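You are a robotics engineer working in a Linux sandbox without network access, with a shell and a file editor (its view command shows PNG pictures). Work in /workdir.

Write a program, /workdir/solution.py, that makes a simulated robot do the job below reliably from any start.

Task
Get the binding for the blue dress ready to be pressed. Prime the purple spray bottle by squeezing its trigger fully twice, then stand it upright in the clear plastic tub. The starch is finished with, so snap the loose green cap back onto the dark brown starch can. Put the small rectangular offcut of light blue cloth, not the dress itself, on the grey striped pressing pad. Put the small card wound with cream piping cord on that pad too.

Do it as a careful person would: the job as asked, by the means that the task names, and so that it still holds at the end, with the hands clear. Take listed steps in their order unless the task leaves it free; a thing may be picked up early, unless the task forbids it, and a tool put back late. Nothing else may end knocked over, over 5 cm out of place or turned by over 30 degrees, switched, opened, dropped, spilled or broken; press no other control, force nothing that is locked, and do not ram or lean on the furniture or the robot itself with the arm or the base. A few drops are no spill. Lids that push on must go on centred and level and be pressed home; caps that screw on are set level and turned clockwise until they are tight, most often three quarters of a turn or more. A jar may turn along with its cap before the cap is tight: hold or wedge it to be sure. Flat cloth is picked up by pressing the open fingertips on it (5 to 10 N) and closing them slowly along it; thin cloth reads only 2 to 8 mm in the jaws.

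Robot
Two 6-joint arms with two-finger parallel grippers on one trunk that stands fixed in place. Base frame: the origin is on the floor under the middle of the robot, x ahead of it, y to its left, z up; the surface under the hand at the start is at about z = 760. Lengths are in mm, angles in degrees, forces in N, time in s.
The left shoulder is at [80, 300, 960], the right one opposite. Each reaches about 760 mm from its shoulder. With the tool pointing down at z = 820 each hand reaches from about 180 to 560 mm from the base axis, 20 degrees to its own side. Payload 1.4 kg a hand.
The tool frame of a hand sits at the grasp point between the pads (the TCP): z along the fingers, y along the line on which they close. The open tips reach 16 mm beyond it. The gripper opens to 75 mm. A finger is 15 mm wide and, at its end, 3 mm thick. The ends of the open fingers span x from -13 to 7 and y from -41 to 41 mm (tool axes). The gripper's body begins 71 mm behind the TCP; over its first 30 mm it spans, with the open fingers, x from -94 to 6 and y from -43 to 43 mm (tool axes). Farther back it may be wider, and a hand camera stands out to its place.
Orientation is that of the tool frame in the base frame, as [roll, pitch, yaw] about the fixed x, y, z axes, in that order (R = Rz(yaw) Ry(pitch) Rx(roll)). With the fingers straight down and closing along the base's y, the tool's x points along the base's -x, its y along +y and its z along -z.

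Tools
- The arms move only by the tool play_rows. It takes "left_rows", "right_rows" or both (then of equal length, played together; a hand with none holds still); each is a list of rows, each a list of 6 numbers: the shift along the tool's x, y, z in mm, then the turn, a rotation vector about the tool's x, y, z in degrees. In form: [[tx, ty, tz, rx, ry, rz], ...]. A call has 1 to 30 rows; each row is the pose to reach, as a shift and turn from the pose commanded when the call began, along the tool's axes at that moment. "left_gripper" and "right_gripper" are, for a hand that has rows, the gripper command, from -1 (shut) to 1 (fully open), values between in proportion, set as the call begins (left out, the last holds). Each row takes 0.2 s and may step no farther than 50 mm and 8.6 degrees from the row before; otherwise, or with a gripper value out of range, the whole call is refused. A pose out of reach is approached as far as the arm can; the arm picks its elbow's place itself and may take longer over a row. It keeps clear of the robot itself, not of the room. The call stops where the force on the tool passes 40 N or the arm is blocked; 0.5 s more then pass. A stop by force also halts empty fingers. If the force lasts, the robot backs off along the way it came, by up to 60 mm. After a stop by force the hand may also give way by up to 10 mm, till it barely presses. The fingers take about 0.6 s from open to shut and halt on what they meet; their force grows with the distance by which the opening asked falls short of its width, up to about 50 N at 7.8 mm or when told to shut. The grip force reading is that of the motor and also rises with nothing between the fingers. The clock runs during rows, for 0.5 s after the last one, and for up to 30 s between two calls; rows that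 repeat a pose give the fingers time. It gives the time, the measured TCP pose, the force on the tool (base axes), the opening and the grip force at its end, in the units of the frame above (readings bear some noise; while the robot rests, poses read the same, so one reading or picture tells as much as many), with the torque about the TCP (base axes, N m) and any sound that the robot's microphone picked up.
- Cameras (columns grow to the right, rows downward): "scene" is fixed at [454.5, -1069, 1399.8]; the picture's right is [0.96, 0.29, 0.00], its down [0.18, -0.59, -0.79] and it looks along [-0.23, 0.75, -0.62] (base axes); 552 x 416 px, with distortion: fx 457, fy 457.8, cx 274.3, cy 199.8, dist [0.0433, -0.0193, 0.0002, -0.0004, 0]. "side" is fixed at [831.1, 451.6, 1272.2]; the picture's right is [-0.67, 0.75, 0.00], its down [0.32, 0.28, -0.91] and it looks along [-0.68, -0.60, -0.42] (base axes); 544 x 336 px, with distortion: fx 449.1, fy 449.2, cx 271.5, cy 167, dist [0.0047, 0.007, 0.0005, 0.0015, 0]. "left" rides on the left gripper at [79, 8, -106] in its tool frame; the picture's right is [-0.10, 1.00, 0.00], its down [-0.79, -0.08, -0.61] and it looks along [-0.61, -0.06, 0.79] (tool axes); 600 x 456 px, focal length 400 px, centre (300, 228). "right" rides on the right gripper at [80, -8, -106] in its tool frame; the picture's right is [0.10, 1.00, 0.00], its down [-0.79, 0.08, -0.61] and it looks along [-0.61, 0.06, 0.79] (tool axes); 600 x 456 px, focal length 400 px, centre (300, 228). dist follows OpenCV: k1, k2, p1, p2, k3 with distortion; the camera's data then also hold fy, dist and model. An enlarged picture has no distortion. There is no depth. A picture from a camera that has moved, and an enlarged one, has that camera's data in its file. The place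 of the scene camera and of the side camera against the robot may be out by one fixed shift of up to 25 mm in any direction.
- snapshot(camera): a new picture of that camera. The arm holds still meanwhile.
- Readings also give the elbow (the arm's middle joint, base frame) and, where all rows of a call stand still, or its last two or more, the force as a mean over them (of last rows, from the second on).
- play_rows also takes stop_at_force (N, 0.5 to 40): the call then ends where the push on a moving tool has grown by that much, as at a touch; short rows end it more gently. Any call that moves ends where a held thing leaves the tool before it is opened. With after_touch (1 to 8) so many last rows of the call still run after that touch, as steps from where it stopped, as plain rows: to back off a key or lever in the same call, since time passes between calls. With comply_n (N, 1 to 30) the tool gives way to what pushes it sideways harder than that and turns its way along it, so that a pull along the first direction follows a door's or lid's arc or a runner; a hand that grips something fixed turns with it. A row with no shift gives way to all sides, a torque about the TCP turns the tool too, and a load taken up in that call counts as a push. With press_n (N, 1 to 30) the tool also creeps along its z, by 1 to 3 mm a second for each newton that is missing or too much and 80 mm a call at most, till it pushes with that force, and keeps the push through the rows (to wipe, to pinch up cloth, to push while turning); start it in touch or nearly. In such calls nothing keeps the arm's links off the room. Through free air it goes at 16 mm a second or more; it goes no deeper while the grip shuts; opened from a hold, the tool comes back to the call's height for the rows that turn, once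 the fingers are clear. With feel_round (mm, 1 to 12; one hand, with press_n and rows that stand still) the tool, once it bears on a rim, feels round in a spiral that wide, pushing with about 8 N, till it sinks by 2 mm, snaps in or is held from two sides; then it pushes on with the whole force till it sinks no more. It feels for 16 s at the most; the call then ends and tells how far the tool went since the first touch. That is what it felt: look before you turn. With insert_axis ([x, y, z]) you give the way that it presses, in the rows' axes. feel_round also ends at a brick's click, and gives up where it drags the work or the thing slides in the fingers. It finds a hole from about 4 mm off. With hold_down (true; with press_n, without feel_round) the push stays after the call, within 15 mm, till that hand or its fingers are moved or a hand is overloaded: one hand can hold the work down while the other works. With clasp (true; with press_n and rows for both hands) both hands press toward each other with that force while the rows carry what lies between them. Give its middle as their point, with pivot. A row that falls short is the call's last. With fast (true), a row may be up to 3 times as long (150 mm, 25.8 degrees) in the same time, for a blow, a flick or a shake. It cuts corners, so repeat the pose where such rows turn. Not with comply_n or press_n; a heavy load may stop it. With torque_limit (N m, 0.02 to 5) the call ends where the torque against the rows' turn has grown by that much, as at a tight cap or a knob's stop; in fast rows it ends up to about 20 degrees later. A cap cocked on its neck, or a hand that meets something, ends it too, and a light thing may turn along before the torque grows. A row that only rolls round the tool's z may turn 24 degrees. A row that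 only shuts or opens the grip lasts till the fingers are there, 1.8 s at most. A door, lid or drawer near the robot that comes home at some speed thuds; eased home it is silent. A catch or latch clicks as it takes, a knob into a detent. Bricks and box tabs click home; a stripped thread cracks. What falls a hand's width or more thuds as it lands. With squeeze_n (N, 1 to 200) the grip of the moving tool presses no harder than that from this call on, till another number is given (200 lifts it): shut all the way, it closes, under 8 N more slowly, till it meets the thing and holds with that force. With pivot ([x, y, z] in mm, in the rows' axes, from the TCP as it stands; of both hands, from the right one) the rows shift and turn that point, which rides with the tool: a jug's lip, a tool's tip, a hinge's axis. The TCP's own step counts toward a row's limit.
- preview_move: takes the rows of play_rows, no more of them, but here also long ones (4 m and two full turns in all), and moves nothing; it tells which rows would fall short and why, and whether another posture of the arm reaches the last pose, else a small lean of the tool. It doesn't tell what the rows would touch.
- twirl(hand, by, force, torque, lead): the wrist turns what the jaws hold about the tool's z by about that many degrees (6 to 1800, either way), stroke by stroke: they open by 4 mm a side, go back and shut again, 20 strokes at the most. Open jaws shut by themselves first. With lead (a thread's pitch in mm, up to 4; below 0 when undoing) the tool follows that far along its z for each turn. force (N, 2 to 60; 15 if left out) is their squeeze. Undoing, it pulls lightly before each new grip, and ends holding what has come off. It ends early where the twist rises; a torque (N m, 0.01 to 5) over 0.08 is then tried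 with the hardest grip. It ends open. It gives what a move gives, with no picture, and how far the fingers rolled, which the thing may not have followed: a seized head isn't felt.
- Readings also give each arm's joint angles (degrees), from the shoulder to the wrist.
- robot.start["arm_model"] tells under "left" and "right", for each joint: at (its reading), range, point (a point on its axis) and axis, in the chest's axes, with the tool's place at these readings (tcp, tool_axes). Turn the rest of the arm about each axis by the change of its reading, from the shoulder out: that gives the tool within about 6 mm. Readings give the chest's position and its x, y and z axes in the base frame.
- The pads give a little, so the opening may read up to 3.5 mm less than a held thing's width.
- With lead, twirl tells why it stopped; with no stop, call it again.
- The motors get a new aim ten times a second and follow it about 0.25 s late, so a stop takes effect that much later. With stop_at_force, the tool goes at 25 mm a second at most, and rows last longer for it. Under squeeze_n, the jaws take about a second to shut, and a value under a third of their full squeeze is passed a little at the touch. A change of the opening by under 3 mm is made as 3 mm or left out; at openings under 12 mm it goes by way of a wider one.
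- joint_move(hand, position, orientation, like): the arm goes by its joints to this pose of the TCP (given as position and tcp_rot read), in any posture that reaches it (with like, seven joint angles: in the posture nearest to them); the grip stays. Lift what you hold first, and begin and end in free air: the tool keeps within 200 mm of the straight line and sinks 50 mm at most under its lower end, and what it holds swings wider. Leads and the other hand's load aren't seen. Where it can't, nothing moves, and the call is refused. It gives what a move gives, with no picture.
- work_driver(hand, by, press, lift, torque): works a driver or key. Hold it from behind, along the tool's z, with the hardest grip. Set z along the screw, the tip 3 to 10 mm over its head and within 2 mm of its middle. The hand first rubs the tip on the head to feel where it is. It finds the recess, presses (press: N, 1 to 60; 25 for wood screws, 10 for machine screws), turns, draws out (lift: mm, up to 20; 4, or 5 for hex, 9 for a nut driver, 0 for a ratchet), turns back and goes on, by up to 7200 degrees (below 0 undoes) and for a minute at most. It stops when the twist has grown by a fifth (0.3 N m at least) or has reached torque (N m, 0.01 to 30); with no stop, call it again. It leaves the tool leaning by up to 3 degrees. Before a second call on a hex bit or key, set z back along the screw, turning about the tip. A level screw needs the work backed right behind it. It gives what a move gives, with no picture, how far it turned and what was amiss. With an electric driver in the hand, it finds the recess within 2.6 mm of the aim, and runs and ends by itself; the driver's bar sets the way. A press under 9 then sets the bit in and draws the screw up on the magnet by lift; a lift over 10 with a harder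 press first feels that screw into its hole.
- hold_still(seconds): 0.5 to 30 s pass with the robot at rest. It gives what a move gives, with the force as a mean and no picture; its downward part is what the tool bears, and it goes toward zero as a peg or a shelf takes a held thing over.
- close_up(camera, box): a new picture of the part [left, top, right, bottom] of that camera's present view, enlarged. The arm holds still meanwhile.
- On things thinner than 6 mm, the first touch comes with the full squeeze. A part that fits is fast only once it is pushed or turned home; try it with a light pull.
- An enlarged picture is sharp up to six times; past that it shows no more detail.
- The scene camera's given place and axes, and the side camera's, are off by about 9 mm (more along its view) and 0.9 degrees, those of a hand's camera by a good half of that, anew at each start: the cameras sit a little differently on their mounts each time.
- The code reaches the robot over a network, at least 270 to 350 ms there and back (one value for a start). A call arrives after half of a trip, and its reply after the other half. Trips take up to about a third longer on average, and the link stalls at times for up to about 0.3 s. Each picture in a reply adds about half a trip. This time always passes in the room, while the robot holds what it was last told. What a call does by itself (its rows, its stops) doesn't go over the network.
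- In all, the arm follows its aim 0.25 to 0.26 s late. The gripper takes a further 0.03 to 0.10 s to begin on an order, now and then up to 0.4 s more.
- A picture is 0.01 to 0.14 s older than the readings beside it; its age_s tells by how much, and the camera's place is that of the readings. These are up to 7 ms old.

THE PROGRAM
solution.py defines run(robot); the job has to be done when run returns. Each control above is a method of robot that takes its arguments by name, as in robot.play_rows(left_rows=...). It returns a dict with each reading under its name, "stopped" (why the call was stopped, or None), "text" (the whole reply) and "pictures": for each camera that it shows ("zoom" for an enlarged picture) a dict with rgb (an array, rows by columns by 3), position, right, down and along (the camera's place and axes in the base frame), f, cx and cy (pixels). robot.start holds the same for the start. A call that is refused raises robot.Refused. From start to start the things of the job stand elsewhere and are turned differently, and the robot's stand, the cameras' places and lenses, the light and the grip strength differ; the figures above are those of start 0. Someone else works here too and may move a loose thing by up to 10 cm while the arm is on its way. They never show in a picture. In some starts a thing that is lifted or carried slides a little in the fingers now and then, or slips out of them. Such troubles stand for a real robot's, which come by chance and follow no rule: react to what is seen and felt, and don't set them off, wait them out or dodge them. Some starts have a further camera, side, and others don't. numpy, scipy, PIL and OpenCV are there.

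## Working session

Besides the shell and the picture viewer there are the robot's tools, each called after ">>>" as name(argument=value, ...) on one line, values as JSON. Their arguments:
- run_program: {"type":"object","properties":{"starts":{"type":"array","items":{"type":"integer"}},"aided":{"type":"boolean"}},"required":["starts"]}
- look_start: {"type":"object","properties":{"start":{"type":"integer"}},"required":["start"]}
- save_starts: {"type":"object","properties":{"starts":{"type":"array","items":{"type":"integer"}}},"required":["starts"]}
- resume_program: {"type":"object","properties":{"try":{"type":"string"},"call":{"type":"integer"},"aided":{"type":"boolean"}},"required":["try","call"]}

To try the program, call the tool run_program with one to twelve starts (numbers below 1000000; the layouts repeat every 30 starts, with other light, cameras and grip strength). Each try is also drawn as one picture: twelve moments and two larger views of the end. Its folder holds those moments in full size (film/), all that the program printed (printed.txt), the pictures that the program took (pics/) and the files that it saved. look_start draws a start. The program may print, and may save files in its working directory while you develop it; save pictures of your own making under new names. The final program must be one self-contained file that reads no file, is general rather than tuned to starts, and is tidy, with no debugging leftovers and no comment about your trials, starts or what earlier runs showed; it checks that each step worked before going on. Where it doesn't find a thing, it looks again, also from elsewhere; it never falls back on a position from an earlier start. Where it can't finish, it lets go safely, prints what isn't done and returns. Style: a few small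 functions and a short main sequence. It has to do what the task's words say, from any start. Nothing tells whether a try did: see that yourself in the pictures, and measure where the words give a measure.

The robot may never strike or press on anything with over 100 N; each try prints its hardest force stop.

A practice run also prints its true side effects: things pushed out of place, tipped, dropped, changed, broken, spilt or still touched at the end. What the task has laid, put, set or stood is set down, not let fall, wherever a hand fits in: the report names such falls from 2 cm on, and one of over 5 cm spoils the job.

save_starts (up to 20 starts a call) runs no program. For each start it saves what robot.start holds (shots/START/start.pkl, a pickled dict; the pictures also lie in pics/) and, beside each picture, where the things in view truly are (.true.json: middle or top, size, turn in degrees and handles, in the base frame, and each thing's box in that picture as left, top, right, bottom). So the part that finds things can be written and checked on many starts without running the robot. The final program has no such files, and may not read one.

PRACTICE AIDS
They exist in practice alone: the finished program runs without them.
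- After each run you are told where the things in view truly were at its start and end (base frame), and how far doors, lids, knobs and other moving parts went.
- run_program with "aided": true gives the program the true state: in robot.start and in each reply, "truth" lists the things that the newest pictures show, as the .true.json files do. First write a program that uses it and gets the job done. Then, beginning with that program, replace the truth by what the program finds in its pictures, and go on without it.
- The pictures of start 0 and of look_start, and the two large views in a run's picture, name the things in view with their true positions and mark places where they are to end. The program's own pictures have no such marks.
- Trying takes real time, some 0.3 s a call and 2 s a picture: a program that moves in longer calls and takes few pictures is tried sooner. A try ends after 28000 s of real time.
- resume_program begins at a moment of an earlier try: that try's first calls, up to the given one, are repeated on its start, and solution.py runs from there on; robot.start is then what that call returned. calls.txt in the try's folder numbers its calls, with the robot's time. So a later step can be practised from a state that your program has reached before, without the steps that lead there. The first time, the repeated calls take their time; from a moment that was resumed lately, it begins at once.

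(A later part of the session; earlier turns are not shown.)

>>> run_program(starts=[240,221,222,223,224,225,226,227,228,229,230,231])

```text
start 240: the program ran to its end; ended at 405 s after 175 calls; force stops 0; side effects: none; picture: runs/036_start240/film.png
truly, at the start (base frame, mm): small spray bottle middle [378.0, -247.0, 861.0], turned 22.0 degrees; small spray bottle trigger middle [350.0, -258.0, 918.0], turned to -0.0 degrees (shut 0.0, open 20.0); notions tub top [453.0, -127.0, 764.0], turned -49.0 degrees; starch can middle [223.0, -211.0, 823.0], turned 21.0 degrees; blue offcut middle [355.0, -501.0, 761.0], its own corners [[251.0, -482.0, 761.0], [372.0, -596.0, 767.0], [451.0, -527.0, 760.0], [330.0, -411.0, 760.0]], 100% lying open; pressing pad top [122.0, -560.0, 781.0], turned -45.0 degrees; card of piping cord middle [250.0, -399.0, 775.0], turned 129.0 degrees; spray button middle [223.0, -211.0, 891.0], slid to -0.0 (shut 0.0, open 2.0); starch can cap middle [304.0, -177.0, 777.0], turned -135.0 degrees; notions tub middle [453.0, -127.0, 785.0], turned -45.0 degrees; pressing pad middle [122.0, -560.0, 772.0], turned -45.0 degrees; marker pen middle [636.0, 142.0, 769.0], turned -135.0 degrees
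truly, at the end (base frame, mm): small spray bottle middle [439.0, -128.0, 865.0], turned -16.0 degrees; small spray bottle trigger middle [410.0, -120.0, 921.0], turned to -0.0 degrees (shut 0.0, open 20.0); notions tub top [453.0, -127.0, 763.0], turned -49.0 degrees; starch can middle [224.0, -210.0, 823.0], turned 21.0 degrees; blue offcut middle [134.0, -566.0, 786.0], its own corners [[43.0, -516.0, 789.0], [151.0, -602.0, 782.0], [220.0, -612.0, 782.0], [118.0, -538.0, 786.0]], 82% lying open; pressing pad top [123.0, -560.0, 782.0], turned -45.0 degrees; card of piping cord middle [-14.0, -537.0, 797.0], turned 130.0 degrees; spray button middle [224.0, -210.0, 891.0], slid to -0.0 (shut 0.0, open 2.0); starch can cap middle [224.0, -210.0, 884.0], turned -89.0 degrees; pressing pad middle [122.0, -560.0, 773.0], turned -45.0 degrees; notions tub middle [453.0, -127.0, 785.0], turned -45.0 degrees
truly, parts that move: small spray bottle trigger turns from 0 (shut) to 20 (open) degrees: -0 at the start, -0 to 20 on the way, -0 at the end; spray button slides from 0 (shut) to 2 (open) mm: -0 at the start, -0 to -0 on the way, -0 at the end; top desk pedestal drawer slides from 0 (shut) to 455 (open) mm: 0 at the start, 0 to 0 on the way, 0 at the end; bobbin cover slides from 0 (shut) to 38 (open) mm: 0 at the start, 0 to 0 on the way, 0 at the end; start button slides from 0 (shut) to 2 (open) mm: -0 at the start, -0 to -0 on the way, -0 at the end; middle desk pedestal drawer slides from 0 (shut) to 455 (open) mm: 0 at the start, 0 to 0 on the way, 0 at the end; reverse lever slides from 0 (shut) to 12 (open) mm: -0 at the start, -0 to -0 on the way, -0 at the end; presser foot lever turns from 0 (shut) to 20 (open) degrees: 14 at the start, 14 to 14 on the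 way, 14 at the end
All done.

start 221: the program ran to its end; ended at 444 s after 198 calls; force stops 0; side effects: none; picture: runs/036_start221/film.png
truly, at the start (base frame, mm): small spray bottle middle [530.0, 55.0, 861.0], turned 86.0 degrees; small spray bottle trigger middle [528.0, 25.0, 918.0], turned to -0.0 degrees (shut 0.0, open 20.0); notions tub top [460.0, 280.0, 764.0], turned -4.0 degrees; starch can middle [357.0, -1.0, 823.0], turned 131.0 degrees; blue offcut middle [655.0, -54.0, 761.0], its own corners [[568.0, -114.0, 761.0], [735.0, -109.0, 767.0], [741.0, -4.0, 760.0], [574.0, -7.0, 760.0]], 100% lying open; pressing pad top [533.0, -260.0, 781.0], turned 0.0 degrees; card of piping cord middle [524.0, -58.0, 775.0], turned -86.0 degrees; spray button middle [357.0, -1.0, 891.0], slid to -0.0 (shut 0.0, open 2.0); starch can cap middle [390.0, 140.0, 777.0], turned -90.0 degrees; pressing pad middle [533.0, -260.0, 772.0], turned 0.0 degrees; notions tub middle [460.0, 280.0, 785.0], turned 0.0 degrees
truly, at the end (base frame, mm): small spray bottle middle [447.0, 276.0, 865.0], turned -1.0 degrees; small spray bottle trigger middle [417.0, 277.0, 921.0], turned to -0.0 degrees (shut 0.0, open 20.0); starch can middle [357.0, -1.0, 823.0], turned 131.0 degrees; blue offcut middle [569.0, -260.0, 786.0], its own corners [[472.0, -278.0, 786.0], [603.0, -301.0, 783.0], [660.0, -234.0, 781.0], [536.0, -225.0, 781.0]], 82% lying open; pressing pad top [533.0, -260.0, 781.0], turned 0.0 degrees; card of piping cord middle [459.0, -186.0, 794.0], turned -87.0 degrees; starch can cap middle [357.0, -1.0, 884.0], turned -133.0 degrees; notions tub middle [460.0, 280.0, 785.0], turned 0.0 degrees; pressing pad middle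 [533.0, -260.0, 772.0], turned 0.0 degrees
truly, parts that move: small spray bottle trigger turns from 0 (shut) to 20 (open) degrees: -0 at the start, -0 to 20 on the way, -0 at the end; spray button slides from 0 (shut) to 2 (open) mm: -0 at the start, -0 to -0 on the way, -0 at the end; top desk pedestal drawer slides from 0 (shut) to 455 (open) mm: 0 at the start, 0 to 0 on the way, 0 at the end; bobbin cover slides from 0 (shut) to 38 (open) mm: 0 at the start, 0 to 0 on the way, 0 at the end; start button slides from 0 (shut) to 2 (open) mm: -0 at the start, -0 to -0 on the way, -0 at the end; middle desk pedestal drawer slides from 0 (shut) to 455 (open) mm: 0 at the start, 0 to 0 on the way, 0 at the end; reverse lever slides from 0 (shut) to 12 (open) mm: -0 at the start, -0 to -0 on the way, -0 at the end; stitch pattern dial turns from 0 (shut) to 90 (open) degrees: 0 at the start, 0 to 0 on the way, 0 at the end
All done.

start 222: the program ran to its end; ended at 481 s after 213 calls; force stops 0; side effects: none; picture: runs/036_start222/film.png
truly, at the start (base frame, mm): small spray bottle middle [468.0, 119.0, 861.0], turned -22.0 degrees; small spray bottle trigger middle [441.0, 130.0, 918.0], turned to -0.0 degrees (shut 0.0, open 20.0); notions tub top [410.0, 230.0, 764.0], turned -4.0 degrees; starch can middle [367.0, -119.0, 823.0], turned 11.0 degrees; blue offcut middle [605.0, -104.0, 761.0], its own corners [[518.0, -164.0, 761.0], [685.0, -159.0, 767.0], [691.0, -54.0, 760.0], [524.0, -57.0, 760.0]], 100% lying open; pressing pad top [483.0, -310.0, 781.0], turned 0.0 degrees; card of piping cord middle [473.0, -36.0, 775.0], turned 14.0 degrees; spray button middle [367.0, -119.0, 891.0], slid to -0.0 (shut 0.0, open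 2.0); marker pen middle [350.0, 550.0, 769.0], turned -90.0 degrees; starch can cap middle [340.0, 90.0, 777.0], turned -90.0 degrees; pressing pad middle [483.0, -310.0, 772.0], turned 0.0 degrees; notions tub middle [410.0, 230.0, 785.0], turned 0.0 degrees; purple clip jaw middle [350.0, 748.0, 772.0], turned to -0.0 degrees (shut 0.0, open 32.0); fabric clip middle [350.0, 747.0, 764.0], turned -90.0 degrees
truly, at the end (base frame, mm): small spray bottle middle [403.0, 226.0, 865.0], turned 0.0 degrees; small spray bottle trigger middle [373.0, 226.0, 921.0], turned to -0.0 degrees (shut 0.0, open 20.0); starch can middle [367.0, -119.0, 823.0], turned 11.0 degrees; blue offcut middle [516.0, -297.0, 784.0], its own corners [[418.0, -330.0, 793.0], [570.0, -342.0, 782.0], [602.0, -253.0, 780.0], [497.0, -325.0, 782.0]], 80% lying open; pressing pad top [483.0, -310.0, 781.0], turned 0.0 degrees; card of piping cord middle [410.0, -235.0, 794.0], turned -20.0 degrees; starch can cap middle [367.0, -119.0, 884.0], turned -91.0 degrees; notions tub middle [410.0, 230.0, 785.0], turned 0.0 degrees; pressing pad middle [483.0, -310.0, 772.0], turned 0.0 degrees; marker pen middle [350.0, 550.0, 769.0], turned -90.0 degrees
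truly, parts that move: small spray bottle trigger turns from 0 (shut) to 20 (open) degrees: -0 at the start, -0 to 20 on the way, -0 at the end; spray button slides from 0 (shut) to 2 (open) mm: -0 at the start, -0 to -0 on the way, -0 at the end; purple clip jaw turns from 0 (shut) to 32 (open) degrees: -0 at the start, -0 to -0 on the way, -0 at the end; bobbin cover slides from 0 (shut) to 38 (open) mm: 0 at the start, 0 to 0 on the way, 0 at the end; start button slides from 0 (shut) to 2 (open) mm: -0 at the start, -0 to -0 on the way, -0 at the end; reverse lever slides from 0 (shut) to 12 (open) mm: -0 at the start, -0 to -0 on the way, -0 at the end; presser foot lever turns from 0 (shut) to 20 (open) degrees: 15.3 at the start, 15.3 to 15.3 on the way, 15.3 at the end; stitch pattern dial turns from 0 (shut) to 90 (open) degrees: 0 at the start, 0 to 0 on the way, 0 at the end
Trouble: the card slipped out of the fingers.
All done.

start 223: the program ran to its end; ended at 479 s after 203 calls; force stops 0; side effects: none; picture: runs/036_start223/film.png
truly, at the start (base frame, mm): small spray bottle middle [477.0, -59.0, 861.0], turned 91.0 degrees; small spray bottle trigger middle [478.0, -89.0, 918.0], turned to -0.0 degrees (shut 0.0, open 20.0); notions tub top [460.0, 180.0, 764.0], turned -4.0 degrees; starch can middle [391.0, -41.0, 823.0], turned 152.0 degrees; blue offcut middle [655.0, -154.0, 761.0], its own corners [[568.0, -214.0, 761.0], [735.0, -209.0, 767.0], [741.0, -104.0, 760.0], [574.0, -107.0, 760.0]], 100% lying open; pressing pad top [533.0, -360.0, 781.0], turned 0.0 degrees; card of piping cord middle [389.0, -147.0, 775.0], turned -72.0 degrees; spray button middle [391.0, -41.0, 891.0], slid to -0.0 (shut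 0.0, open 2.0); starch can cap middle [390.0, 40.0, 777.0], turned -90.0 degrees; notions tub middle [460.0, 180.0, 785.0], turned 0.0 degrees; pressing pad middle [533.0, -360.0, 772.0], turned 0.0 degrees
truly, at the end (base frame, mm): small spray bottle middle [454.0, 175.0, 865.0], turned 0.0 degrees; small spray bottle trigger middle [424.0, 175.0, 921.0], turned to -0.0 degrees (shut 0.0, open 20.0); starch can middle [392.0, -40.0, 823.0], turned 152.0 degrees; blue offcut middle [565.0, -353.0, 787.0], its own corners [[495.0, -388.0, 782.0], [626.0, -391.0, 782.0], [642.0, -298.0, 780.0], [527.0, -366.0, 788.0]], 75% lying open; pressing pad top [533.0, -360.0, 781.0], turned 0.0 degrees; card of piping cord middle [424.0, -286.0, 794.0], turned -103.0 degrees; starch can cap middle [392.0, -40.0, 884.0], turned -134.0 degrees; notions tub middle [460.0, 180.0, 785.0], turned 0.0 degrees; marker pen middle [400.0, 500.0, 769.0], turned -90.0 degrees; pressing pad middle [533.0, -360.0, 772.0], turned 0.0 degrees
truly, parts that move: small spray bottle trigger turns from 0 (shut) to 20 (open) degrees: -0 at the start, -0 to 20 on the way, -0 at the end; spray button slides from 0 (shut) to 2 (open) mm: -0 at the start, -0 to -0 on the way, -0 at the end; top desk pedestal drawer slides from 0 (shut) to 455 (open) mm: 0 at the start, 0 to 0 on the way, 0 at the end; bobbin cover slides from 0 (shut) to 38 (open) mm: 0 at the start, 0 to 0 on the way, 0 at the end; start button slides from 0 (shut) to 2 (open) mm: -0 at the start, -0 to -0 on the way, -0 at the end; stitch pattern dial turns from 0 (shut) to 90 (open) degrees: 0 at the start, 0 to 0 on the way, 0 at the end; stitch length dial turns from 0 (shut) to 180 (open) degrees: 0 at the start, 0 to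 0 on the way, 0 at the end; reverse lever slides from 0 (shut) to 12 (open) mm: -0 at the start, -0 to -0 on the way, -0 at the end
All done.

start 224: the program ran to its end; ended at 435 s after 189 calls; force stops 0; side effects: none; picture: runs/036_start224/film.png
truly, at the start (base frame, mm): small spray bottle middle [489.0, 164.0, 861.0], turned 8.0 degrees; small spray bottle trigger middle [459.0, 160.0, 918.0], turned to -0.0 degrees (shut 0.0, open 20.0); notions tub top [460.0, 280.0, 764.0], turned -4.0 degrees; starch can middle [379.0, 53.0, 823.0], turned 131.0 degrees; blue offcut middle [655.0, -54.0, 761.0], its own corners [[568.0, -113.0, 761.0], [735.0, -109.0, 767.0], [741.0, -4.0, 760.0], [574.0, -7.0, 760.0]], 100% lying open; pressing pad top [533.0, -260.0, 781.0], turned 0.0 degrees; card of piping cord middle [476.0, 55.0, 775.0], turned -148.0 degrees; spray button middle [379.0, 53.0, 891.0], slid to -0.0 (shut 0.0, open 2.0); starch can cap middle [390.0, 140.0, 777.0], turned -90.0 degrees; notions tub middle [460.0, 280.0, 785.0], turned 0.0 degrees; pressing pad middle [533.0, -260.0, 772.0], turned 0.0 degrees
truly, at the end (base frame, mm): small spray bottle middle [454.0, 276.0, 865.0], turned 0.0 degrees; small spray bottle trigger middle [424.0, 276.0, 921.0], turned to -0.0 degrees (shut 0.0, open 20.0); notions tub top [460.0, 280.0, 763.0], turned -4.0 degrees; starch can middle [379.0, 53.0, 823.0], turned 131.0 degrees; blue offcut middle [564.0, -241.0, 785.0], its own corners [[481.0, -298.0, 794.0], [644.0, -282.0, 789.0], [635.0, -179.0, 780.0], [518.0, -205.0, 780.0]], 90% lying open; pressing pad top [533.0, -259.0, 781.0], turned 0.0 degrees; card of piping cord middle [423.0, -221.0, 795.0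], turned -102.0 degrees; spray button middle [379.0, 53.0, 891.0], slid to -0.0 (shut 0.0, open 2.0); starch can cap middle [379.0, 53.0, 884.0], turned -134.0 degrees; notions tub middle [460.0, 280.0, 785.0], turned 0.0 degrees; pressing pad middle [533.0, -260.0, 772.0], turned 0.0 degrees
truly, parts that move: small spray bottle trigger turns from 0 (shut) to 20 (open) degrees: -0 at the start, -0 to 20 on the way, -0 at the end; spray button slides from 0 (shut) to 2 (open) mm: -0 at the start, -0 to -0 on the way, -0 at the end; top desk pedestal drawer slides from 0 (shut) to 455 (open) mm: 0 at the start, 0 to 0 on the way, 0 at the end; bobbin cover slides from 0 (shut) to 38 (open) mm: 0 at the start, 0 to 0 on the way, 0 at the end; start button slides from 0 (shut) to 2 (open) mm: -0 at the start, -0 to -0 on the way, -0 at the end; reverse lever slides from 0 (shut) to 12 (open) mm: -0 at the start, -0 to -0 on the way, -0 at the end; stitch pattern dial turns from 0 (shut) to 90 (open) degrees: 0 at the start, 0 to 0 on the way, 0 at the end; stitch length dial turns from 0 (shut) to 180 (open) degrees: 0 at the start, 0 to 0 on the way, 0 at the end
Trouble: the card slipped out of the fingers.
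All done.

start 225: the program ran to its end; ended at 421 s after 171 calls; force stops 0; side effects: none; picture: runs/036_start225/film.png
truly, at the start (base frame, mm): small spray bottle middle [441.0, 177.0, 861.0], turned -178.0 degrees; small spray bottle trigger middle [471.0, 179.0, 918.0], turned to -0.0 degrees (shut 0.0, open 20.0); notions tub top [410.0, 280.0, 764.0], turned -4.0 degrees; starch can middle [387.0, 38.0, 823.0], turned 127.0 degrees; blue offcut middle [604.0, -53.0, 762.0], its own corners [[515.0, -109.0, 761.0], [682.0, -109.0, 767.0], [690.0, -5.0, 760.0], [532.0, -8.0, 782.0]], 100% lying open; pressing pad top [483.0, -260.0, 781.0], turned 0.0 degrees; card of piping cord middle [498.0, -34.0, 775.0], turned -110.0 degrees; spray button middle [387.0, 38.0, 891.0], slid to -0.0 (shut 0.0, open 2.0); marker pen middle [350.0, 600.0, 769.0], turned -90.0 degrees; starch can cap middle [340.0, 140.0, 777.0], turned -90.0 degrees; notions tub middle [410.0, 280.0, 785.0], turned 0.0 degrees; pressing pad middle [483.0, -260.0, 772.0], turned 0.0 degrees; purple clip jaw middle [350.0, 798.0, 772.0], turned to -0.0 degrees (shut 0.0, open 32.0); fabric clip middle [350.0, 797.0, 764.0], turned -90.0 degrees
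truly, at the end (base frame, mm): small spray bottle middle [423.0, 277.0, 865.0], turned 180.0 degrees; small spray bottle trigger middle [453.0, 277.0, 921.0], turned to -0.0 degrees (shut 0.0, open 20.0); notions tub top [410.0, 280.0, 763.0], turned -4.0 degrees; starch can middle [388.0, 38.0, 823.0], turned 128.0 degrees; blue offcut middle [506.0, -245.0, 787.0], its own corners [[417.0, -239.0, 781.0], [564.0, -302.0, 786.0], [585.0, -200.0, 780.0], [482.0, -226.0, 781.0]], 65% lying open; pressing pad top [483.0, -260.0, 781.0], turned 0.0 degrees; card of piping cord middle [374.0, -185.0, 794.0], turned -111.0 degrees; notions tub middle [410.0, 280.0, 785.0], turned 0.0 degrees; spray button middle [388.0, 38.0, 891.0], slid to -0.0 (shut 0.0, open 2.0); starch can cap middle [388.0, 38.0, 884.0], turned -76.0 degrees; pressing pad middle [483.0, -260.0, 772.0], turned 0.0 degrees; marker pen middle [350.0, 600.0, 769.0], turned -90.0 degrees
truly, parts that move: small spray bottle trigger turns from 0 (shut) to 20 (open) degrees: -0 at the start, -0 to 20 on the way, -0 at the end; spray button slides from 0 (shut) to 2 (open) mm: -0 at the start, -0 to -0 on the way, -0 at the end; purple clip jaw turns from 0 (shut) to 32 (open) degrees: -0 at the start, -0 to -0 on the way, -0 at the end; top desk pedestal drawer slides from 0 (shut) to 455 (open) mm: 0 at the start, 0 to 0 on the way, 0 at the end; reverse lever slides from 0 (shut) to 12 (open) mm: -0 at the start, -0 to -0 on the way, -0 at the end; stitch pattern dial turns from 0 (shut) to 90 (open) degrees: 0 at the start, 0 to 0 on the way, 0 at the end; stitch length dial turns from 0 (shut) to 180 (open) degrees: 0 at the start, 0 to 0 on the way, 0 at the end
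All done.

start 226: the program ran to its end; ended at 426 s after 173 calls; force stops 0; side effects: none; picture: runs/036_start226/film.png
truly, at the start (base frame, mm): small spray bottle middle [455.0, 171.0, 861.0], turned 0.0 degrees; small spray bottle trigger middle [425.0, 171.0, 918.0], turned to -0.0 degrees (shut 0.0, open 20.0); notions tub top [410.0, 280.0, 764.0], turned -4.0 degrees; starch can middle [438.0, 59.0, 823.0], turned 177.0 degrees; blue offcut middle [605.0, -54.0, 761.0], its own corners [[518.0, -114.0, 761.0], [685.0, -109.0, 767.0], [691.0, -4.0, 760.0], [524.0, -7.0, 760.0]], 100% lying open; pressing pad top [483.0, -260.0, 781.0], turned 0.0 degrees; card of piping cord middle [339.0, -22.0, 775.0], turned 175.0 degrees; spray button middle [438.0, 59.0, 891.0], slid to -0.0 (shut 0.0, open 2.0); marker pen middle [350.0, 600.0, 769.0], turned -90.0 degrees; starch can cap middle [340.0, 140.0, 777.0], turned -90.0 degrees; notions tub middle [410.0, 280.0, 785.0], turned 0.0 degrees; pressing pad middle [483.0, -260.0, 772.0], turned 0.0 degrees
truly, at the end (base frame, mm): small spray bottle middle [406.0, 278.0, 865.0], turned -1.0 degrees; small spray bottle trigger middle [376.0, 278.0, 921.0], turned to -0.0 degrees (shut 0.0, open 20.0); notions tub top [410.0, 280.0, 763.0], turned -4.0 degrees; starch can middle [438.0, 59.0, 823.0], turned 177.0 degrees; blue offcut middle [514.0, -255.0, 785.0], its own corners [[437.0, -324.0, 784.0], [598.0, -286.0, 789.0], [576.0, -186.0, 781.0], [459.0, -225.0, 781.0]], 86% lying open; pressing pad top [483.0, -260.0, 781.0], turned 0.0 degrees; card of piping cord middle [376.0, -184.0, 794.0], turned 114.0 degrees; notions tub middle [410.0, 280.0, 785.0], turned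 0.0 degrees; spray button middle [438.0, 59.0, 891.0], slid to -0.0 (shut 0.0, open 2.0); starch can cap middle [438.0, 59.0, 884.0], turned -150.0 degrees; pressing pad middle [483.0, -260.0, 772.0], turned 0.0 degrees; marker pen middle [350.0, 600.0, 769.0], turned -90.0 degrees
truly, parts that move: small spray bottle trigger turns from 0 (shut) to 20 (open) degrees: -0 at the start, -0 to 20 on the way, -0 at the end; spray button slides from 0 (shut) to 2 (open) mm: -0 at the start, -0 to -0 on the way, -0 at the end; top desk pedestal drawer slides from 0 (shut) to 455 (open) mm: 0 at the start, 0 to 0 on the way, 0 at the end; bobbin cover slides from 0 (shut) to 38 (open) mm: 0 at the start, 0 to 0 on the way, 0 at the end; middle desk pedestal drawer slides from 0 (shut) to 455 (open) mm: 0 at the start, 0 to 0 on the way, 0 at the end; stitch length dial turns from 0 (shut) to 180 (open) degrees: 0 at the start, 0 to 0 on the way, 0 at the end; winder switch slides from 0 (shut) to 14 (open) mm: 0 at the start, 0 to 0 on the way, 0 at the end
All done.

start 227: the program ran to its end; ended at 430 s after 190 calls; force stops 0; side effects: none; picture: runs/036_start227/film.png
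truly, at the start (base frame, mm): small spray bottle middle [478.0, 163.0, 861.0], turned -10.0 degrees; small spray bottle trigger middle [448.0, 169.0, 918.0], turned to -0.0 degrees (shut 0.0, open 20.0); notions tub top [460.0, 280.0, 764.0], turned -4.0 degrees; starch can middle [449.0, 59.0, 823.0], turned 50.0 degrees; blue offcut middle [655.0, -54.0, 761.0], its own corners [[568.0, -114.0, 761.0], [735.0, -109.0, 767.0], [741.0, -4.0, 760.0], [574.0, -7.0, 760.0]], 100% lying open; pressing pad top [533.0, -260.0, 781.0], turned 0.0 degrees; card of piping cord middle [527.0, -36.0, 775.0], turned -14.0 degrees; spray button middle [449.0, 59.0, 891.0], slid to -0.0 (shut 0.0, open 2.0); marker pen middle [400.0, 600.0, 769.0], turned -90.0 degrees; starch can cap middle [390.0, 140.0, 777.0], turned -90.0 degrees; notions tub middle [460.0, 280.0, 785.0], turned 0.0 degrees; purple clip jaw middle [400.0, 798.0, 772.0], turned to -0.0 degrees (shut 0.0, open 32.0); pressing pad middle [533.0, -260.0, 772.0], turned 0.0 degrees; fabric clip middle [400.0, 797.0, 764.0], turned -90.0 degrees
truly, at the end (base frame, mm): small spray bottle middle [450.0, 277.0, 865.0], turned 1.0 degrees; small spray bottle trigger middle [420.0, 277.0, 921.0], turned to -0.0 degrees (shut 0.0, open 20.0); starch can middle [450.0, 59.0, 823.0], turned 48.0 degrees; blue offcut middle [570.0, -251.0, 786.0], its own corners [[490.0, -270.0, 782.0], [634.0, -280.0, 791.0], [639.0, -189.0, 783.0], [534.0, -233.0, 781.0]], 65% lying open; pressing pad top [533.0, -260.0, 781.0], turned 0.0 degrees; card of piping cord middle [462.0, -184.0, 794.0], turned -14.0 degrees; notions tub middle [460.0, 280.0, 785.0], turned 0.0 degrees; starch can cap middle [450.0, 59.0, 884.0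], turned -74.0 degrees; pressing pad middle [533.0, -260.0, 772.0], turned 0.0 degrees
truly, parts that move: small spray bottle trigger turns from 0 (shut) to 20 (open) degrees: -0 at the start, -0 to 20 on the way, -0 at the end; spray button slides from 0 (shut) to 2 (open) mm: -0 at the start, -0 to -0 on the way, -0 at the end; purple clip jaw turns from 0 (shut) to 32 (open) degrees: -0 at the start, -0 to -0 on the way, -0 at the end; top desk pedestal drawer slides from 0 (shut) to 455 (open) mm: 0 at the start, 0 to 0 on the way, 0 at the end; bobbin cover slides from 0 (shut) to 38 (open) mm: 0 at the start, 0 to 0 on the way, 0 at the end; start button slides from 0 (shut) to 2 (open) mm: -0 at the start, -0 to -0 on the way, -0 at the end; reverse lever slides from 0 (shut) to 12 (open) mm: -0 at the start, -0 to -0 on the way, -0 at the end; stitch pattern dial turns from 0 (shut) to 90 (open) degrees: 0 at the start, 0 to 0 on the way, 0 at the end
All done.

start 228: the program ran to its end; ended at 454 s after 195 calls; force stops 0; side effects: none; picture: runs/036_start228/film.png
truly, at the start (base frame, mm): small spray bottle middle [533.0, 96.0, 861.0], turned 50.0 degrees; small spray bottle trigger middle [514.0, 73.0, 918.0], turned to -0.0 degrees (shut 0.0, open 20.0); notions tub top [460.0, 230.0, 764.0], turned -4.0 degrees; starch can middle [374.0, -1.0, 823.0], turned -66.0 degrees; blue offcut middle [655.0, -104.0, 761.0], its own corners [[568.0, -163.0, 761.0], [735.0, -159.0, 767.0], [741.0, -54.0, 760.0], [574.0, -57.0, 760.0]], 100% lying open; pressing pad top [533.0, -310.0, 781.0], turned 0.0 degrees; card of piping cord middle [492.0, -108.0, 775.0], turned 20.0 degrees; spray button middle [374.0, -1.0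, 891.0], slid to -0.0 (shut 0.0, open 2.0); starch can cap middle [390.0, 90.0, 777.0], turned -90.0 degrees; notions tub middle [460.0, 230.0, 785.0], turned 0.0 degrees; pressing pad middle [533.0, -310.0, 772.0], turned 0.0 degrees
truly, at the end (base frame, mm): small spray bottle middle [448.0, 228.0, 865.0], turned -1.0 degrees; small spray bottle trigger middle [418.0, 229.0, 921.0], turned to -0.0 degrees (shut 0.0, open 20.0); starch can middle [374.0, -1.0, 823.0], turned -66.0 degrees; blue offcut middle [560.0, -302.0, 785.0], its own corners [[469.0, -352.0, 783.0], [624.0, -345.0, 782.0], [638.0, -248.0, 780.0], [519.0, -266.0, 781.0]], 85% lying open; pressing pad top [533.0, -310.0, 781.0], turned 0.0 degrees; card of piping cord middle [459.0, -236.0, 794.0], turned 20.0 degrees; starch can cap middle [374.0, -1.0, 884.0], turned -133.0 degrees; notions tub middle [460.0, 230.0, 785.0], turned 0.0 degrees; marker pen middle [400.0, 550.0, 769.0], turned -90.0 degrees; pressing pad middle [533.0, -310.0, 772.0], turned 0.0 degrees
truly, parts that move: small spray bottle trigger turns from 0 (shut) to 20 (open) degrees: -0 at the start, -0 to 20 on the way, -0 at the end; spray button slides from 0 (shut) to 2 (open) mm: -0 at the start, -0 to -0 on the way, -0 at the end; top desk pedestal drawer slides from 0 (shut) to 455 (open) mm: 0 at the start, 0 to 0 on the way, 0 at the end; bobbin cover slides from 0 (shut) to 38 (open) mm: 0 at the start, 0 to 0 on the way, 0 at the end; start button slides from 0 (shut) to 2 (open) mm: -0 at the start, -0 to -0 on the way, -0 at the end; middle desk pedestal drawer slides from 0 (shut) to 455 (open) mm: 0 at the start, 0 to 0 on the way, 0 at the end; reverse lever slides from 0 (shut) to 12 (open) mm: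 -0 at the start, -0 to -0 on the way, -0 at the end; stitch pattern dial turns from 0 (shut) to 90 (open) degrees: 0 at the start, 0 to 0 on the way, 0 at the end
All done.

start 229: the program ran to its end; ended at 416 s after 186 calls; force stops 0; side effects: none; picture: runs/036_start229/film.png
truly, at the start (base frame, mm): small spray bottle middle [481.0, 66.0, 861.0], turned -11.0 degrees; small spray bottle trigger middle [452.0, 71.0, 918.0], turned to -0.0 degrees (shut 0.0, open 20.0); notions tub top [410.0, 180.0, 764.0], turned -4.0 degrees; starch can middle [320.0, -58.0, 823.0], turned 25.0 degrees; blue offcut middle [605.0, -154.0, 761.0], its own corners [[518.0, -214.0, 761.0], [685.0, -209.0, 767.0], [691.0, -104.0, 760.0], [524.0, -107.0, 760.0]], 100% lying open; pressing pad top [483.0, -360.0, 781.0], turned 0.0 degrees; card of piping cord middle [451.0, -99.0, 775.0], turned 0.0 degrees; spray button middle [320.0, -58.0, 891.0], slid to -0.0 (shut 0.0, open 2.0); marker pen middle [350.0, 500.0, 769.0], turned -90.0 degrees; starch can cap middle [340.0, 40.0, 777.0], turned -90.0 degrees; purple clip jaw middle [350.0, 698.0, 772.0], turned to -0.0 degrees (shut 0.0, open 32.0); fabric clip middle [350.0, 697.0, 764.0], turned -90.0 degrees; pressing pad middle [483.0, -360.0, 772.0], turned 0.0 degrees; notions tub middle [410.0, 180.0, 785.0], turned 0.0 degrees
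truly, at the end (base frame, mm): small spray bottle middle [408.0, 173.0, 865.0], turned -1.0 degrees; small spray bottle trigger middle [378.0, 173.0, 921.0], turned to -0.0 degrees (shut 0.0, open 20.0); notions tub top [410.0, 180.0, 763.0], turned -4.0 degrees; starch can middle [320.0, -58.0, 823.0], turned 25.0 degrees; blue offcut middle [511.0, -353.0, 786.0], its own corners [[445.0, -390.0, 782.0], [576.0, -407.0, 789.0], [589.0, -305.0, 785.0], [458.0, -310.0, 780.0]], 79% lying open; pressing pad top [483.0, -360.0, 781.0], turned 0.0 degrees; card of piping cord middle [372.0, -286.0, 794.0], turned 0.0 degrees; starch can cap middle [320.0, -58.0, 884.0], turned -116.0 degrees; notions tub middle [410.0, 180.0, 785.0], turned 0.0 degrees; marker pen middle [350.0, 500.0, 769.0], turned -90.0 degrees; pressing pad middle [483.0, -360.0, 772.0], turned 0.0 degrees
truly, parts that move: small spray bottle trigger turns from 0 (shut) to 20 (open) degrees: -0 at the start, -0 to 20 on the way, -0 at the end; spray button slides from 0 (shut) to 2 (open) mm: -0 at the start, -0 to -0 on the way, -0 at the end; purple clip jaw turns from 0 (shut) to 32 (open) degrees: -0 at the start, -0 to -0 on the way, -0 at the end; bobbin cover slides from 0 (shut) to 38 (open) mm: 0 at the start, 0 to 0 on the way, 0 at the end; stitch length dial turns from 0 (shut) to 180 (open) degrees: 0 at the start, 0 to 0 on the way, 0 at the end
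All done.

start 230: the program ran to its end; ended at 496 s after 217 calls; force stops 0; side effects: none; picture: runs/036_start230/film.png
truly, at the start (base frame, mm): small spray bottle middle [495.0, 55.0, 861.0], turned 99.0 degrees; small spray bottle trigger middle [499.0, 25.0, 918.0], turned to -0.0 degrees (shut 0.0, open 20.0); notions tub top [460.0, 280.0, 764.0], turned -4.0 degrees; starch can middle [415.0, 44.0, 823.0], turned 71.0 degrees; blue offcut middle [655.0, -54.0, 761.0], its own corners [[568.0, -114.0, 761.0], [735.0, -109.0, 767.0], [741.0, -4.0, 760.0], [574.0, -7.0, 760.0]], 100% lying open; pressing pad top [533.0, -260.0, 781.0], turned 0.0 degrees; card of piping cord middle [422.0, -61.0, 775.0], turned 91.0 degrees; spray button middle [415.0, 44.0, 891.0], slid to -0.0 (shut 0.0, open 2.0); starch can cap middle [390.0, 140.0, 777.0], turned -90.0 degrees; notions tub middle [460.0, 280.0, 785.0], turned 0.0 degrees; pressing pad middle [533.0, -260.0, 772.0], turned 0.0 degrees
truly, at the end (base frame, mm): small spray bottle middle [466.0, 279.0, 865.0], turned -180.0 degrees; small spray bottle trigger middle [495.0, 279.0, 921.0], turned to -0.0 degrees (shut 0.0, open 20.0); notions tub top [460.0, 280.0, 763.0], turned -4.0 degrees; starch can middle [415.0, 44.0, 823.0], turned 71.0 degrees; blue offcut middle [574.0, -255.0, 787.0], its own corners [[494.0, -259.0, 782.0], [641.0, -303.0, 783.0], [650.0, -202.0, 780.0], [521.0, -225.0, 781.0]], 71% lying open; pressing pad top [533.0, -260.0, 781.0], turned 0.0 degrees; card of piping cord middle [419.0, -192.0, 795.0], turned 76.0 degrees; spray button middle [415.0, 44.0, 891.0], slid to -0.0 (shut 0.0, open 2.0); starch can cap middle [415.0, 44.0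, 884.0], turned -75.0 degrees; notions tub middle [460.0, 280.0, 785.0], turned 0.0 degrees; pressing pad middle [533.0, -260.0, 772.0], turned 0.0 degrees
truly, parts that move: small spray bottle trigger turns from 0 (shut) to 20 (open) degrees: -0 at the start, -0 to 20 on the way, -0 at the end; spray button slides from 0 (shut) to 2 (open) mm: -0 at the start, -0 to -0 on the way, -0 at the end; top desk pedestal drawer slides from 0 (shut) to 455 (open) mm: 0 at the start, 0 to 0 on the way, 0 at the end; bobbin cover slides from 0 (shut) to 38 (open) mm: 0 at the start, 0 to 0 on the way, 0 at the end; stitch length dial turns from 0 (shut) to 180 (open) degrees: 0 at the start, 0 to 0 on the way, 0 at the end
Trouble: the card slipped out of the fingers.
All done.

start 231: the program ran to its end; ended at 602 s after 284 calls; force stops 0; side effects: none; picture: runs/036_start231/film.png
truly, at the start (base frame, mm): small spray bottle middle [467.0, 72.0, 861.0], turned 23.0 degrees; small spray bottle trigger middle [440.0, 61.0, 918.0], turned to -0.0 degrees (shut 0.0, open 20.0); notions tub top [410.0, 180.0, 764.0], turned -4.0 degrees; starch can middle [453.0, -63.0, 823.0], turned 145.0 degrees; blue offcut middle [605.0, -154.0, 761.0], its own corners [[518.0, -214.0, 761.0], [685.0, -209.0, 767.0], [691.0, -104.0, 760.0], [524.0, -107.0, 760.0]], 100% lying open; pressing pad top [483.0, -360.0, 781.0], turned 0.0 degrees; card of piping cord middle [341.0, -81.0, 775.0], turned 125.0 degrees; spray button middle [453.0, -63.0, 891.0], slid to -0.0 (shut 0.0, open 2.0); marker pen middle [350.0, 500.0, 769.0], turned -90.0 degrees; starch can cap middle [340.0, 40.0, 777.0], turned -90.0 degrees; purple clip jaw middle [350.0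, 698.0, 772.0], turned to -0.0 degrees (shut 0.0, open 32.0); fabric clip middle [350.0, 697.0, 764.0], turned -90.0 degrees; pressing pad middle [483.0, -360.0, 772.0], turned 0.0 degrees; notions tub middle [410.0, 180.0, 785.0], turned 0.0 degrees
truly, at the end (base frame, mm): small spray bottle middle [395.0, 178.0, 865.0], turned -1.0 degrees; small spray bottle trigger middle [365.0, 178.0, 921.0], turned to -0.0 degrees (shut 0.0, open 20.0); notions tub top [410.0, 180.0, 763.0], turned -4.0 degrees; starch can middle [453.0, -63.0, 823.0], turned 144.0 degrees; blue offcut middle [515.0, -344.0, 787.0], its own corners [[448.0, -355.0, 782.0], [593.0, -384.0, 783.0], [578.0, -283.0, 780.0], [472.0, -333.0, 781.0]], 71% lying open; pressing pad top [483.0, -360.0, 781.0], turned 0.0 degrees; card of piping cord middle [374.0, -288.0, 794.0], turned 86.0 degrees; notions tub middle [410.0, 180.0, 785.0], turned 0.0 degrees; marker pen middle [350.0, 500.0, 769.0], turned -90.0 degrees; spray button middle [453.0, -63.0, 891.0], slid to -0.0 (shut 0.0, open 2.0); starch can cap middle [453.0, -63.0, 884.0], turned -124.0 degrees; pressing pad middle [483.0, -360.0, 772.0], turned 0.0 degrees
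truly, parts that move: small spray bottle trigger turns from 0 (shut) to 20 (open) degrees: -0 at the start, -0 to 20 on the way, -0 at the end; spray button slides from 0 (shut) to 2 (open) mm: -0 at the start, -0 to -0 on the way, -0 at the end; purple clip jaw turns from 0 (shut) to 32 (open) degrees: -0 at the start, -0 to -0 on the way, -0 at the end; bobbin cover slides from 0 (shut) to 38 (open) mm: 0 at the start, 0 to 0 on the way, 0 at the end; reverse lever slides from 0 (shut) to 12 (open) mm: -0 at the start, -0 to -0 on the way, -0 at the end; stitch pattern dial turns from 0 (shut) to 90 (open) degrees: 0 at the start, 0 to 0 on the way, 0 at the end; stitch length dial turns from 0 (shut) to 180 (open) degrees: 0 at the start, 0 to 0 on the way, 0 at the end
Trouble: the cap did not snap on.
All done.
```

```bash
cd /workdir/runs; grep -n "plan cap" -A75 036_start231/log.txt | cut -c1-140 | head -110; for s in 036_*; do echo $s $(grep -c "heard: click" $s/log.txt) $(grep -c "heard: snap" $s/log.txt) $(grep -c "press 3 " $s/log.txt) $(grep -c False $s/log.txt) $(grep -h "heard: snap" -A1 $s/log.txt | tail -1); done
```

```text
39:269 plan cap right tilt 15 [ 51.  42.   0. -58.  -2.  -6.] [450.8 -61.1 866. ] y-30 l0.0
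40-284 v36 glance right cap True [338.5  41.6 757.5] y0 l0.0 0.78
41-289 v37 glance right cap True [338.7  41.9 756.3] y-0 l0.0 0.76
42-295   grip 40.3 21.9
43-301 v38 hold cap 40.1 [ 3.3 -0.2 21.4] [465.7 -48.5 906.3] y-30 l0.5 0.43
44-301 v39 glance right can True [450.6 -60.1 758.2] y-0 l0.2 0.39
45-304 v40 hold cap 40.1 [ 3.3 -0.2 21.3] [467.5 -49.7 913.5] y-30 l0.0 0.43
46-304 v40 glance right can True [451.9 -60.8 757.4] y-0 l0.1 0.39
47-306 v41 hold cap 40.1 [ 3.3 -0.3 21.3] [460.7 -54.2 906.2] y-30 l0.1 0.43
48-306 v41 glance right can True [451.3 -61.4 758.3] y-0 l0.3 0.39
49-309 v42 hold cap 40.1 [ 3.3 -0.2 21.4] [451.4 -60.  903.4] y-30 l0.2 0.43
50-309 v42 glance right can True [451.  -61.1 759. ] y0 l0.4 0.42
51-312 v43 hold cap 43.5 [ 3.8 -0.2 25.6] [451.9 -60.3 872. ] y-30 l0.1 0.4
52-312 v43 glance right can True [450.7 -61.3 759.8] y0 l0.4 0.42
53-322   press 3 [-3.2 -2.5 -4.7] [-2.  -1.3  0.3] 43.5
54-324   press 6 [-2.6 -2.  -0.7] [-1.  -0.5  5.1] 43.5
55-325   press 10 [-1.8 -1.6 -0.2] [ 0.2 -0.1  7.6] 43.5
56-326   press 14 [-2.  -1.3 -2.2] [-2.8 -2.  11.8] 43.5
57-328   press 18 [-2.  -1.3 -0.7] [-1.6 -0.5 16. ] 43.5
58-330   press 22 [-2.8 -1.4 -0.7] [-0.6  0.2 22. ] 43.5
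59-331   press 26 [-4.6 -2.3 -1. ] [-1.   0.2 24.3] 43.5
60-337 v44 hold cap 43.5 [ 3.1 -0.6 19.9] [465.5 -52.4 916.9] y-30 l0.1 0.55
61-337 v44 glance right can True [451.2 -60.9 757.5] y-0 l0.1 0.38
62-340 v45 hold cap 43.5 [ 3.1 -0.6 19.9] [460.  -55.9 906.3] y-30 l0.2 0.57
63-340 v45 glance right can True [451.4 -61.  758.6] y0 l0.1 0.39
64-342 v46 hold cap 43.5 [ 3.1 -0.6 20. ] [451.8 -60.9 904. ] y-30 l0.5 0.55
65-342 v46 glance right can True [451.1 -60.8 759.4] y0 l0.3 0.42
66-345 v47 hold cap 43.5 [ 3.1 -0.6 19.7] [451.5 -61.6 877.2] y-30 l0.3 0.63
67-345 v47 glance right can True [450.9 -61.1 760.1] y0 l0.3 0.42
68-357   press 3 [-0.6 -1.3  0. ] [0.7 1.1 3.2] 43.5
69-358   press 6 [-1.  -1.3  0.2] [-7.3 -2.9  3.7] 43.5
70-360   press 10 [-0.9 -1.2 -0.2] [ 3.8  2.1 10.7] 43.5
71-361   press 14 [-2.1 -1.7 -3.3] [-0.6 -0.9 12.1] 43.5
72-363   press 18 [-2.3 -1.7 -0.1] [-1.7 -2.7 16.7] 43.5
73-364   press 22 [-2.7 -1.6  0. ] [-1.8 -1.8 21.8] 43.5
74-366   press 26 [-4.4 -2.7 -1.4] [-1.8 -0.5 24.4] 43.5
75-376 v48 hold cap 43.5 [ 3.  -0.5 19.2] [341.1  40.9 778.4] y-1 l0.2 0.71
76-384 v49 hold cap 43.5 [ 3.  -0.5 19.3] [337.   40.2 776.3] y0 l0.4 0.71
77-387 v49 hold cap 43.5 [ 3.  -0.5 19.3] [339.5  42.8 759.4] y0 l0.2 
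78-403 v51 spot cap 2 True 0.67 [336.7  40.5 760. ] y0 l0.0
79:403 plan cap right tilt 15 [ 51.  42.   1. -59.  -2.  -6.] [451.1 -61.4 866. ] y-30 l0.0
80-417 v52 glance right cap True [337.6  39.3 757.3] y0 l0.0 0.78
81-422 v53 glance right cap True [337.4  40.  756.1] y0 l0.0 0.77
82-428   grip 39.9 21.6
83-435 v54 hold cap 39.9 [ 1.1 -0.2 18.9] [480.9 -42.9 910.9] y-30 l0.2 0.36
84-435 v55 glance right can True [452.  -61.2 758. ] y-0 l0.0 0.38
85-438 v56 hold cap 39.9 [ 1.1 -0.2 18.9] [481.1 -43.2 909.9] y-30 l0.2 0.36
86-438 v56 glance right can True [451.8 -61.7 757.7] y0 l0.0 0.38
87-440 v57 hold cap 39.9 [ 1.1 -0.2 18.9] [466.6 -52.  905.7] y-30 l0.3 0.38
88-440 v57 glance right can True [451.6 -61.6 757.8] y-0 l0.3 0.4
89-443 v58 hold cap 39.9 [ 1.1 -0.2 18.9] [452.  -60.8 903.4] y-30 l0.2 0.36
90-443 v58 glance right can True [451.7 -61.  758.8] y0 l0.3 0.41
91-446 v59 hold cap 43.5 [ 1.2 -0.5 19.3] [452.9 -61.  879.2] y-30 l0.1 0.4
92-446 v59 glance right can True [451.1 -61.2 759.2] y0 l0.5 0.41
93-457   press 3 [-0.6 -0.5  0.7] [-1.1 -1.1  2.7] 43.5
94-459   press 6 [-0.8 -0.7  0.5] [-3.5 -0.9  4.3] 43.5
95-460   press 10 [-1.  -0.8  0.1] [-2.8 -2.5  8.5] 43.5
96-462    heard: snap
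97-462   press 14 [-1.2 -0.9 -0.6] [-3.  -1.9 12.1] 43.5
98-480 v61 spot cap 2 True 0.66 [450.  -60.3 866.1] y-30 l0.0
99-480 ## cap_can True
100-480 pinch right [ 531.8 -156.   777. ] y-172 l155.0 [ 531.8 -156.   948. ] y-172 l155.0
101-495   press 8  [5.4 3.1 7. ] 34.0
102-498   grip 1.7 59.0
103-499   grip 1.7 33.1
104-531 v64 spot offcut 2 True 0.66 [ 524.2 -341.7  781. ] 11168
105-531 v64 spot pad 2 True 0.73 [ 481.9 -357.6  760. ] y-0 l0.0
106-531 ## lay_offcut True
107-531 plan card right tilt 0 [ 45.  32.  19. -52.   0. -78.] [ 371.9 -282.6  781. ] y96 l0.0
108-538 v65 glance right card False [338.4 -79.9 760. ] y126 l0.0 0.0
109-550 v67 spot card 2 True 0.72 [369.5  -9.8 760. ] y120 l0.0
110-550 plan card right tilt 10 [ 45.  44.  -2. -47.  -9. -61.] [ 371.9 -282.6  781. ] y90 l0.0
111-558 v68 glance right card True [372.5  -7.  753.8] y120 l0.1 0.69
112-563 v69 glance right card True [371.6  -5.6 753.3] y120 l0.2 0.64
113-568   grip 62.8 13.7
114-574 v70 hold card 62.8 [ 1.   0.  21.2] [ 372.1 -282.1  796.2] y90 l0.2 0.64
115-576 v71 hold card 62.8 [ 1.   0.  21.2] [ 370.5 -282.3  795.2] y90 l0.4 0.64
116-578 v71 hold card 62.8 [ 1.   0.  21.2] [ 371.9 -282.5  776.7] y90 l0.3 
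117-597 v73 spot card 2 True 0.69 [ 370.5 -284.7  781. ] y87 l0.0
118-597 v73 spot pad 2 True 0.68 [ 482.1 -358.   760. ] y0 l0.0
119-597 ## lay_card True
120-602 end; cpu 66
036_start221 2 1 1 1 329 press 14 [-0.1 0. -0.1] [ 0.4 -0.4 13.4] 43.5
036_start222 2 1 1 1 316 press 14 [-0.4 -0.3 -0.4] [ 0.5 0.6 14.2] 43.7
036_start223 2 1 1 2 347 press 10 [-0.3 -0.2 -0.6] [-1.4 -1.2 8.8] 43.7
036_start224 2 1 1 1 270 press 14 [-0.5 1.1 -0.7] [-0.8 1.1 12.8] 43.9
036_start225 2 1 1 1 290 press 14 [-0.6 0.8 -0.4] [-2.3 0.8 12.5] 44.0
036_start226 2 1 1 1 294 press 14 [-0.3 0. -0.7] [ 3. -2.5 13.1] 43.9
036_start227 2 1 1 1 300 press 14 [ 0.3 -0.9 -0.4] [ 1.3 -0.6 14.4] 43.5
036_start228 2 1 1 1 330 press 10 [-0.3 -0.5 -0.5] [ 0.6 1. 10.2] 43.6
036_start229 2 1 1 1 291 press 18 [-0.8 0.4 0. ] [ 1.3 0.6 17.8] 43.4
036_start230 2 1 1 1 328 press 14 [-0.6 1.2 -0.7] [-0.4 0.1 13.5] 44.1
036_start231 2 1 3 2 462 press 14 [-1.2 -0.9 -0.6] [-3. -1.9 12.1] 43.5
036_start240 2 1 1 4 269 press 14 [ 1.7 -0.2 -0.1] [-1.4 0.5 12.3] 44.2
```

View /workdir/runs/036_start231/film.png

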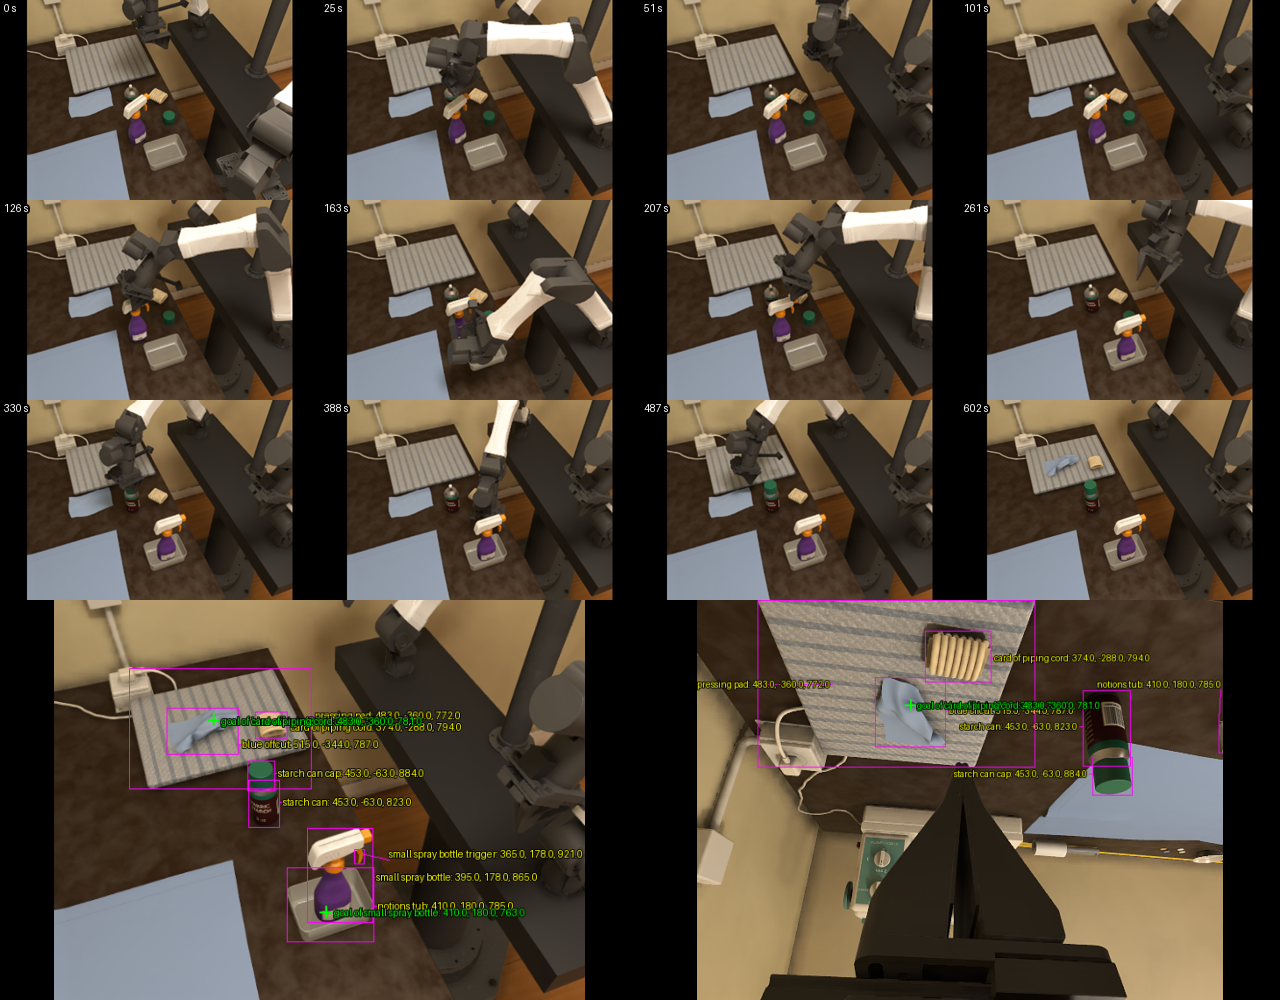

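```bash
cd /workdir/runs; for r in $(ls | cut -c1-3 | uniq | tail -22); do echo "$r n=$(ls -d ${r}_* | wc -l) done=$(cat ${r}_*/printed.txt | grep -c 'All done')"; done | paste - - - -; grep -H "slipped\|did not stay" 0[123]*/printed.txt | grep -v card | while IFS=: read f a b; do echo "$f $b -> $(tail -1 $f | cut -c1-80)"; done; cat 02[1-9]*/printed.txt 03*/printed.txt | sort | uniq -c | sort -rn | head -20
```

```text
015 n=12 done=9	016 n=5 done=0	017 n=12 done=11	018 n=6 done=0
019 n=12 done=12	020 n=9 done=0	021 n=12 done=11	022 n=3 done=0
023 n=2 done=0	024 n=12 done=11	025 n=1 done=0	026 n=12 done=12
027 n=12 done=12	028 n=12 done=12	029 n=12 done=12	030 n=6 done=5
031 n=1 done=1	032 n=1 done=0	033 n=12 done=10	034 n=3 done=0
035 n=1 done=0	036 n=12 done=12		
024_start154/printed.txt  the bottle slipped out of the fingers. -> All done.
027_start177/printed.txt  the bottle slipped out of the fingers. -> All done.
027_start180/printed.txt  the bottle slipped out of the fingers. -> All done.
027_start183/printed.txt  the bottle slipped out of the fingers. -> All done.
033_start241/printed.txt  the bottle slipped out of the fingers. -> All done.
     98 All done.
     10 Trouble: the card was not found.
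     10 Trouble: no hand can move the card from where it is.
      7 Trouble: the card slipped out of the fingers.
      7 Trouble: the bottle was not found.
      5 Trouble: the tub was not found.
      5 Trouble: the cap was not found.
      5 Trouble: the bottle slipped out of the fingers.
      4 Trouble: the hand did not get round the card.
      4 Not done: putting the card of cord on the pad.
      3 Trouble: the cap did not snap on.
      2 True
      2 Trouble: the can was not found.
      2 Trouble: the bottle came down on something else.
      2 Trouble: the arm does not reach that far.
      2 Not done: priming the spray bottle; standing the spray bottle in the tub; capping the starch can; putting the offcut on the pad; putting the card of cord on the pad.
      1 Trouble: there is no clear way for the cap.
      1 Trouble: the fingers missed the card.
      1 Trouble: the arm was stopped while it carried the card.
      1 Trouble: no hand gets at the trigger.
```

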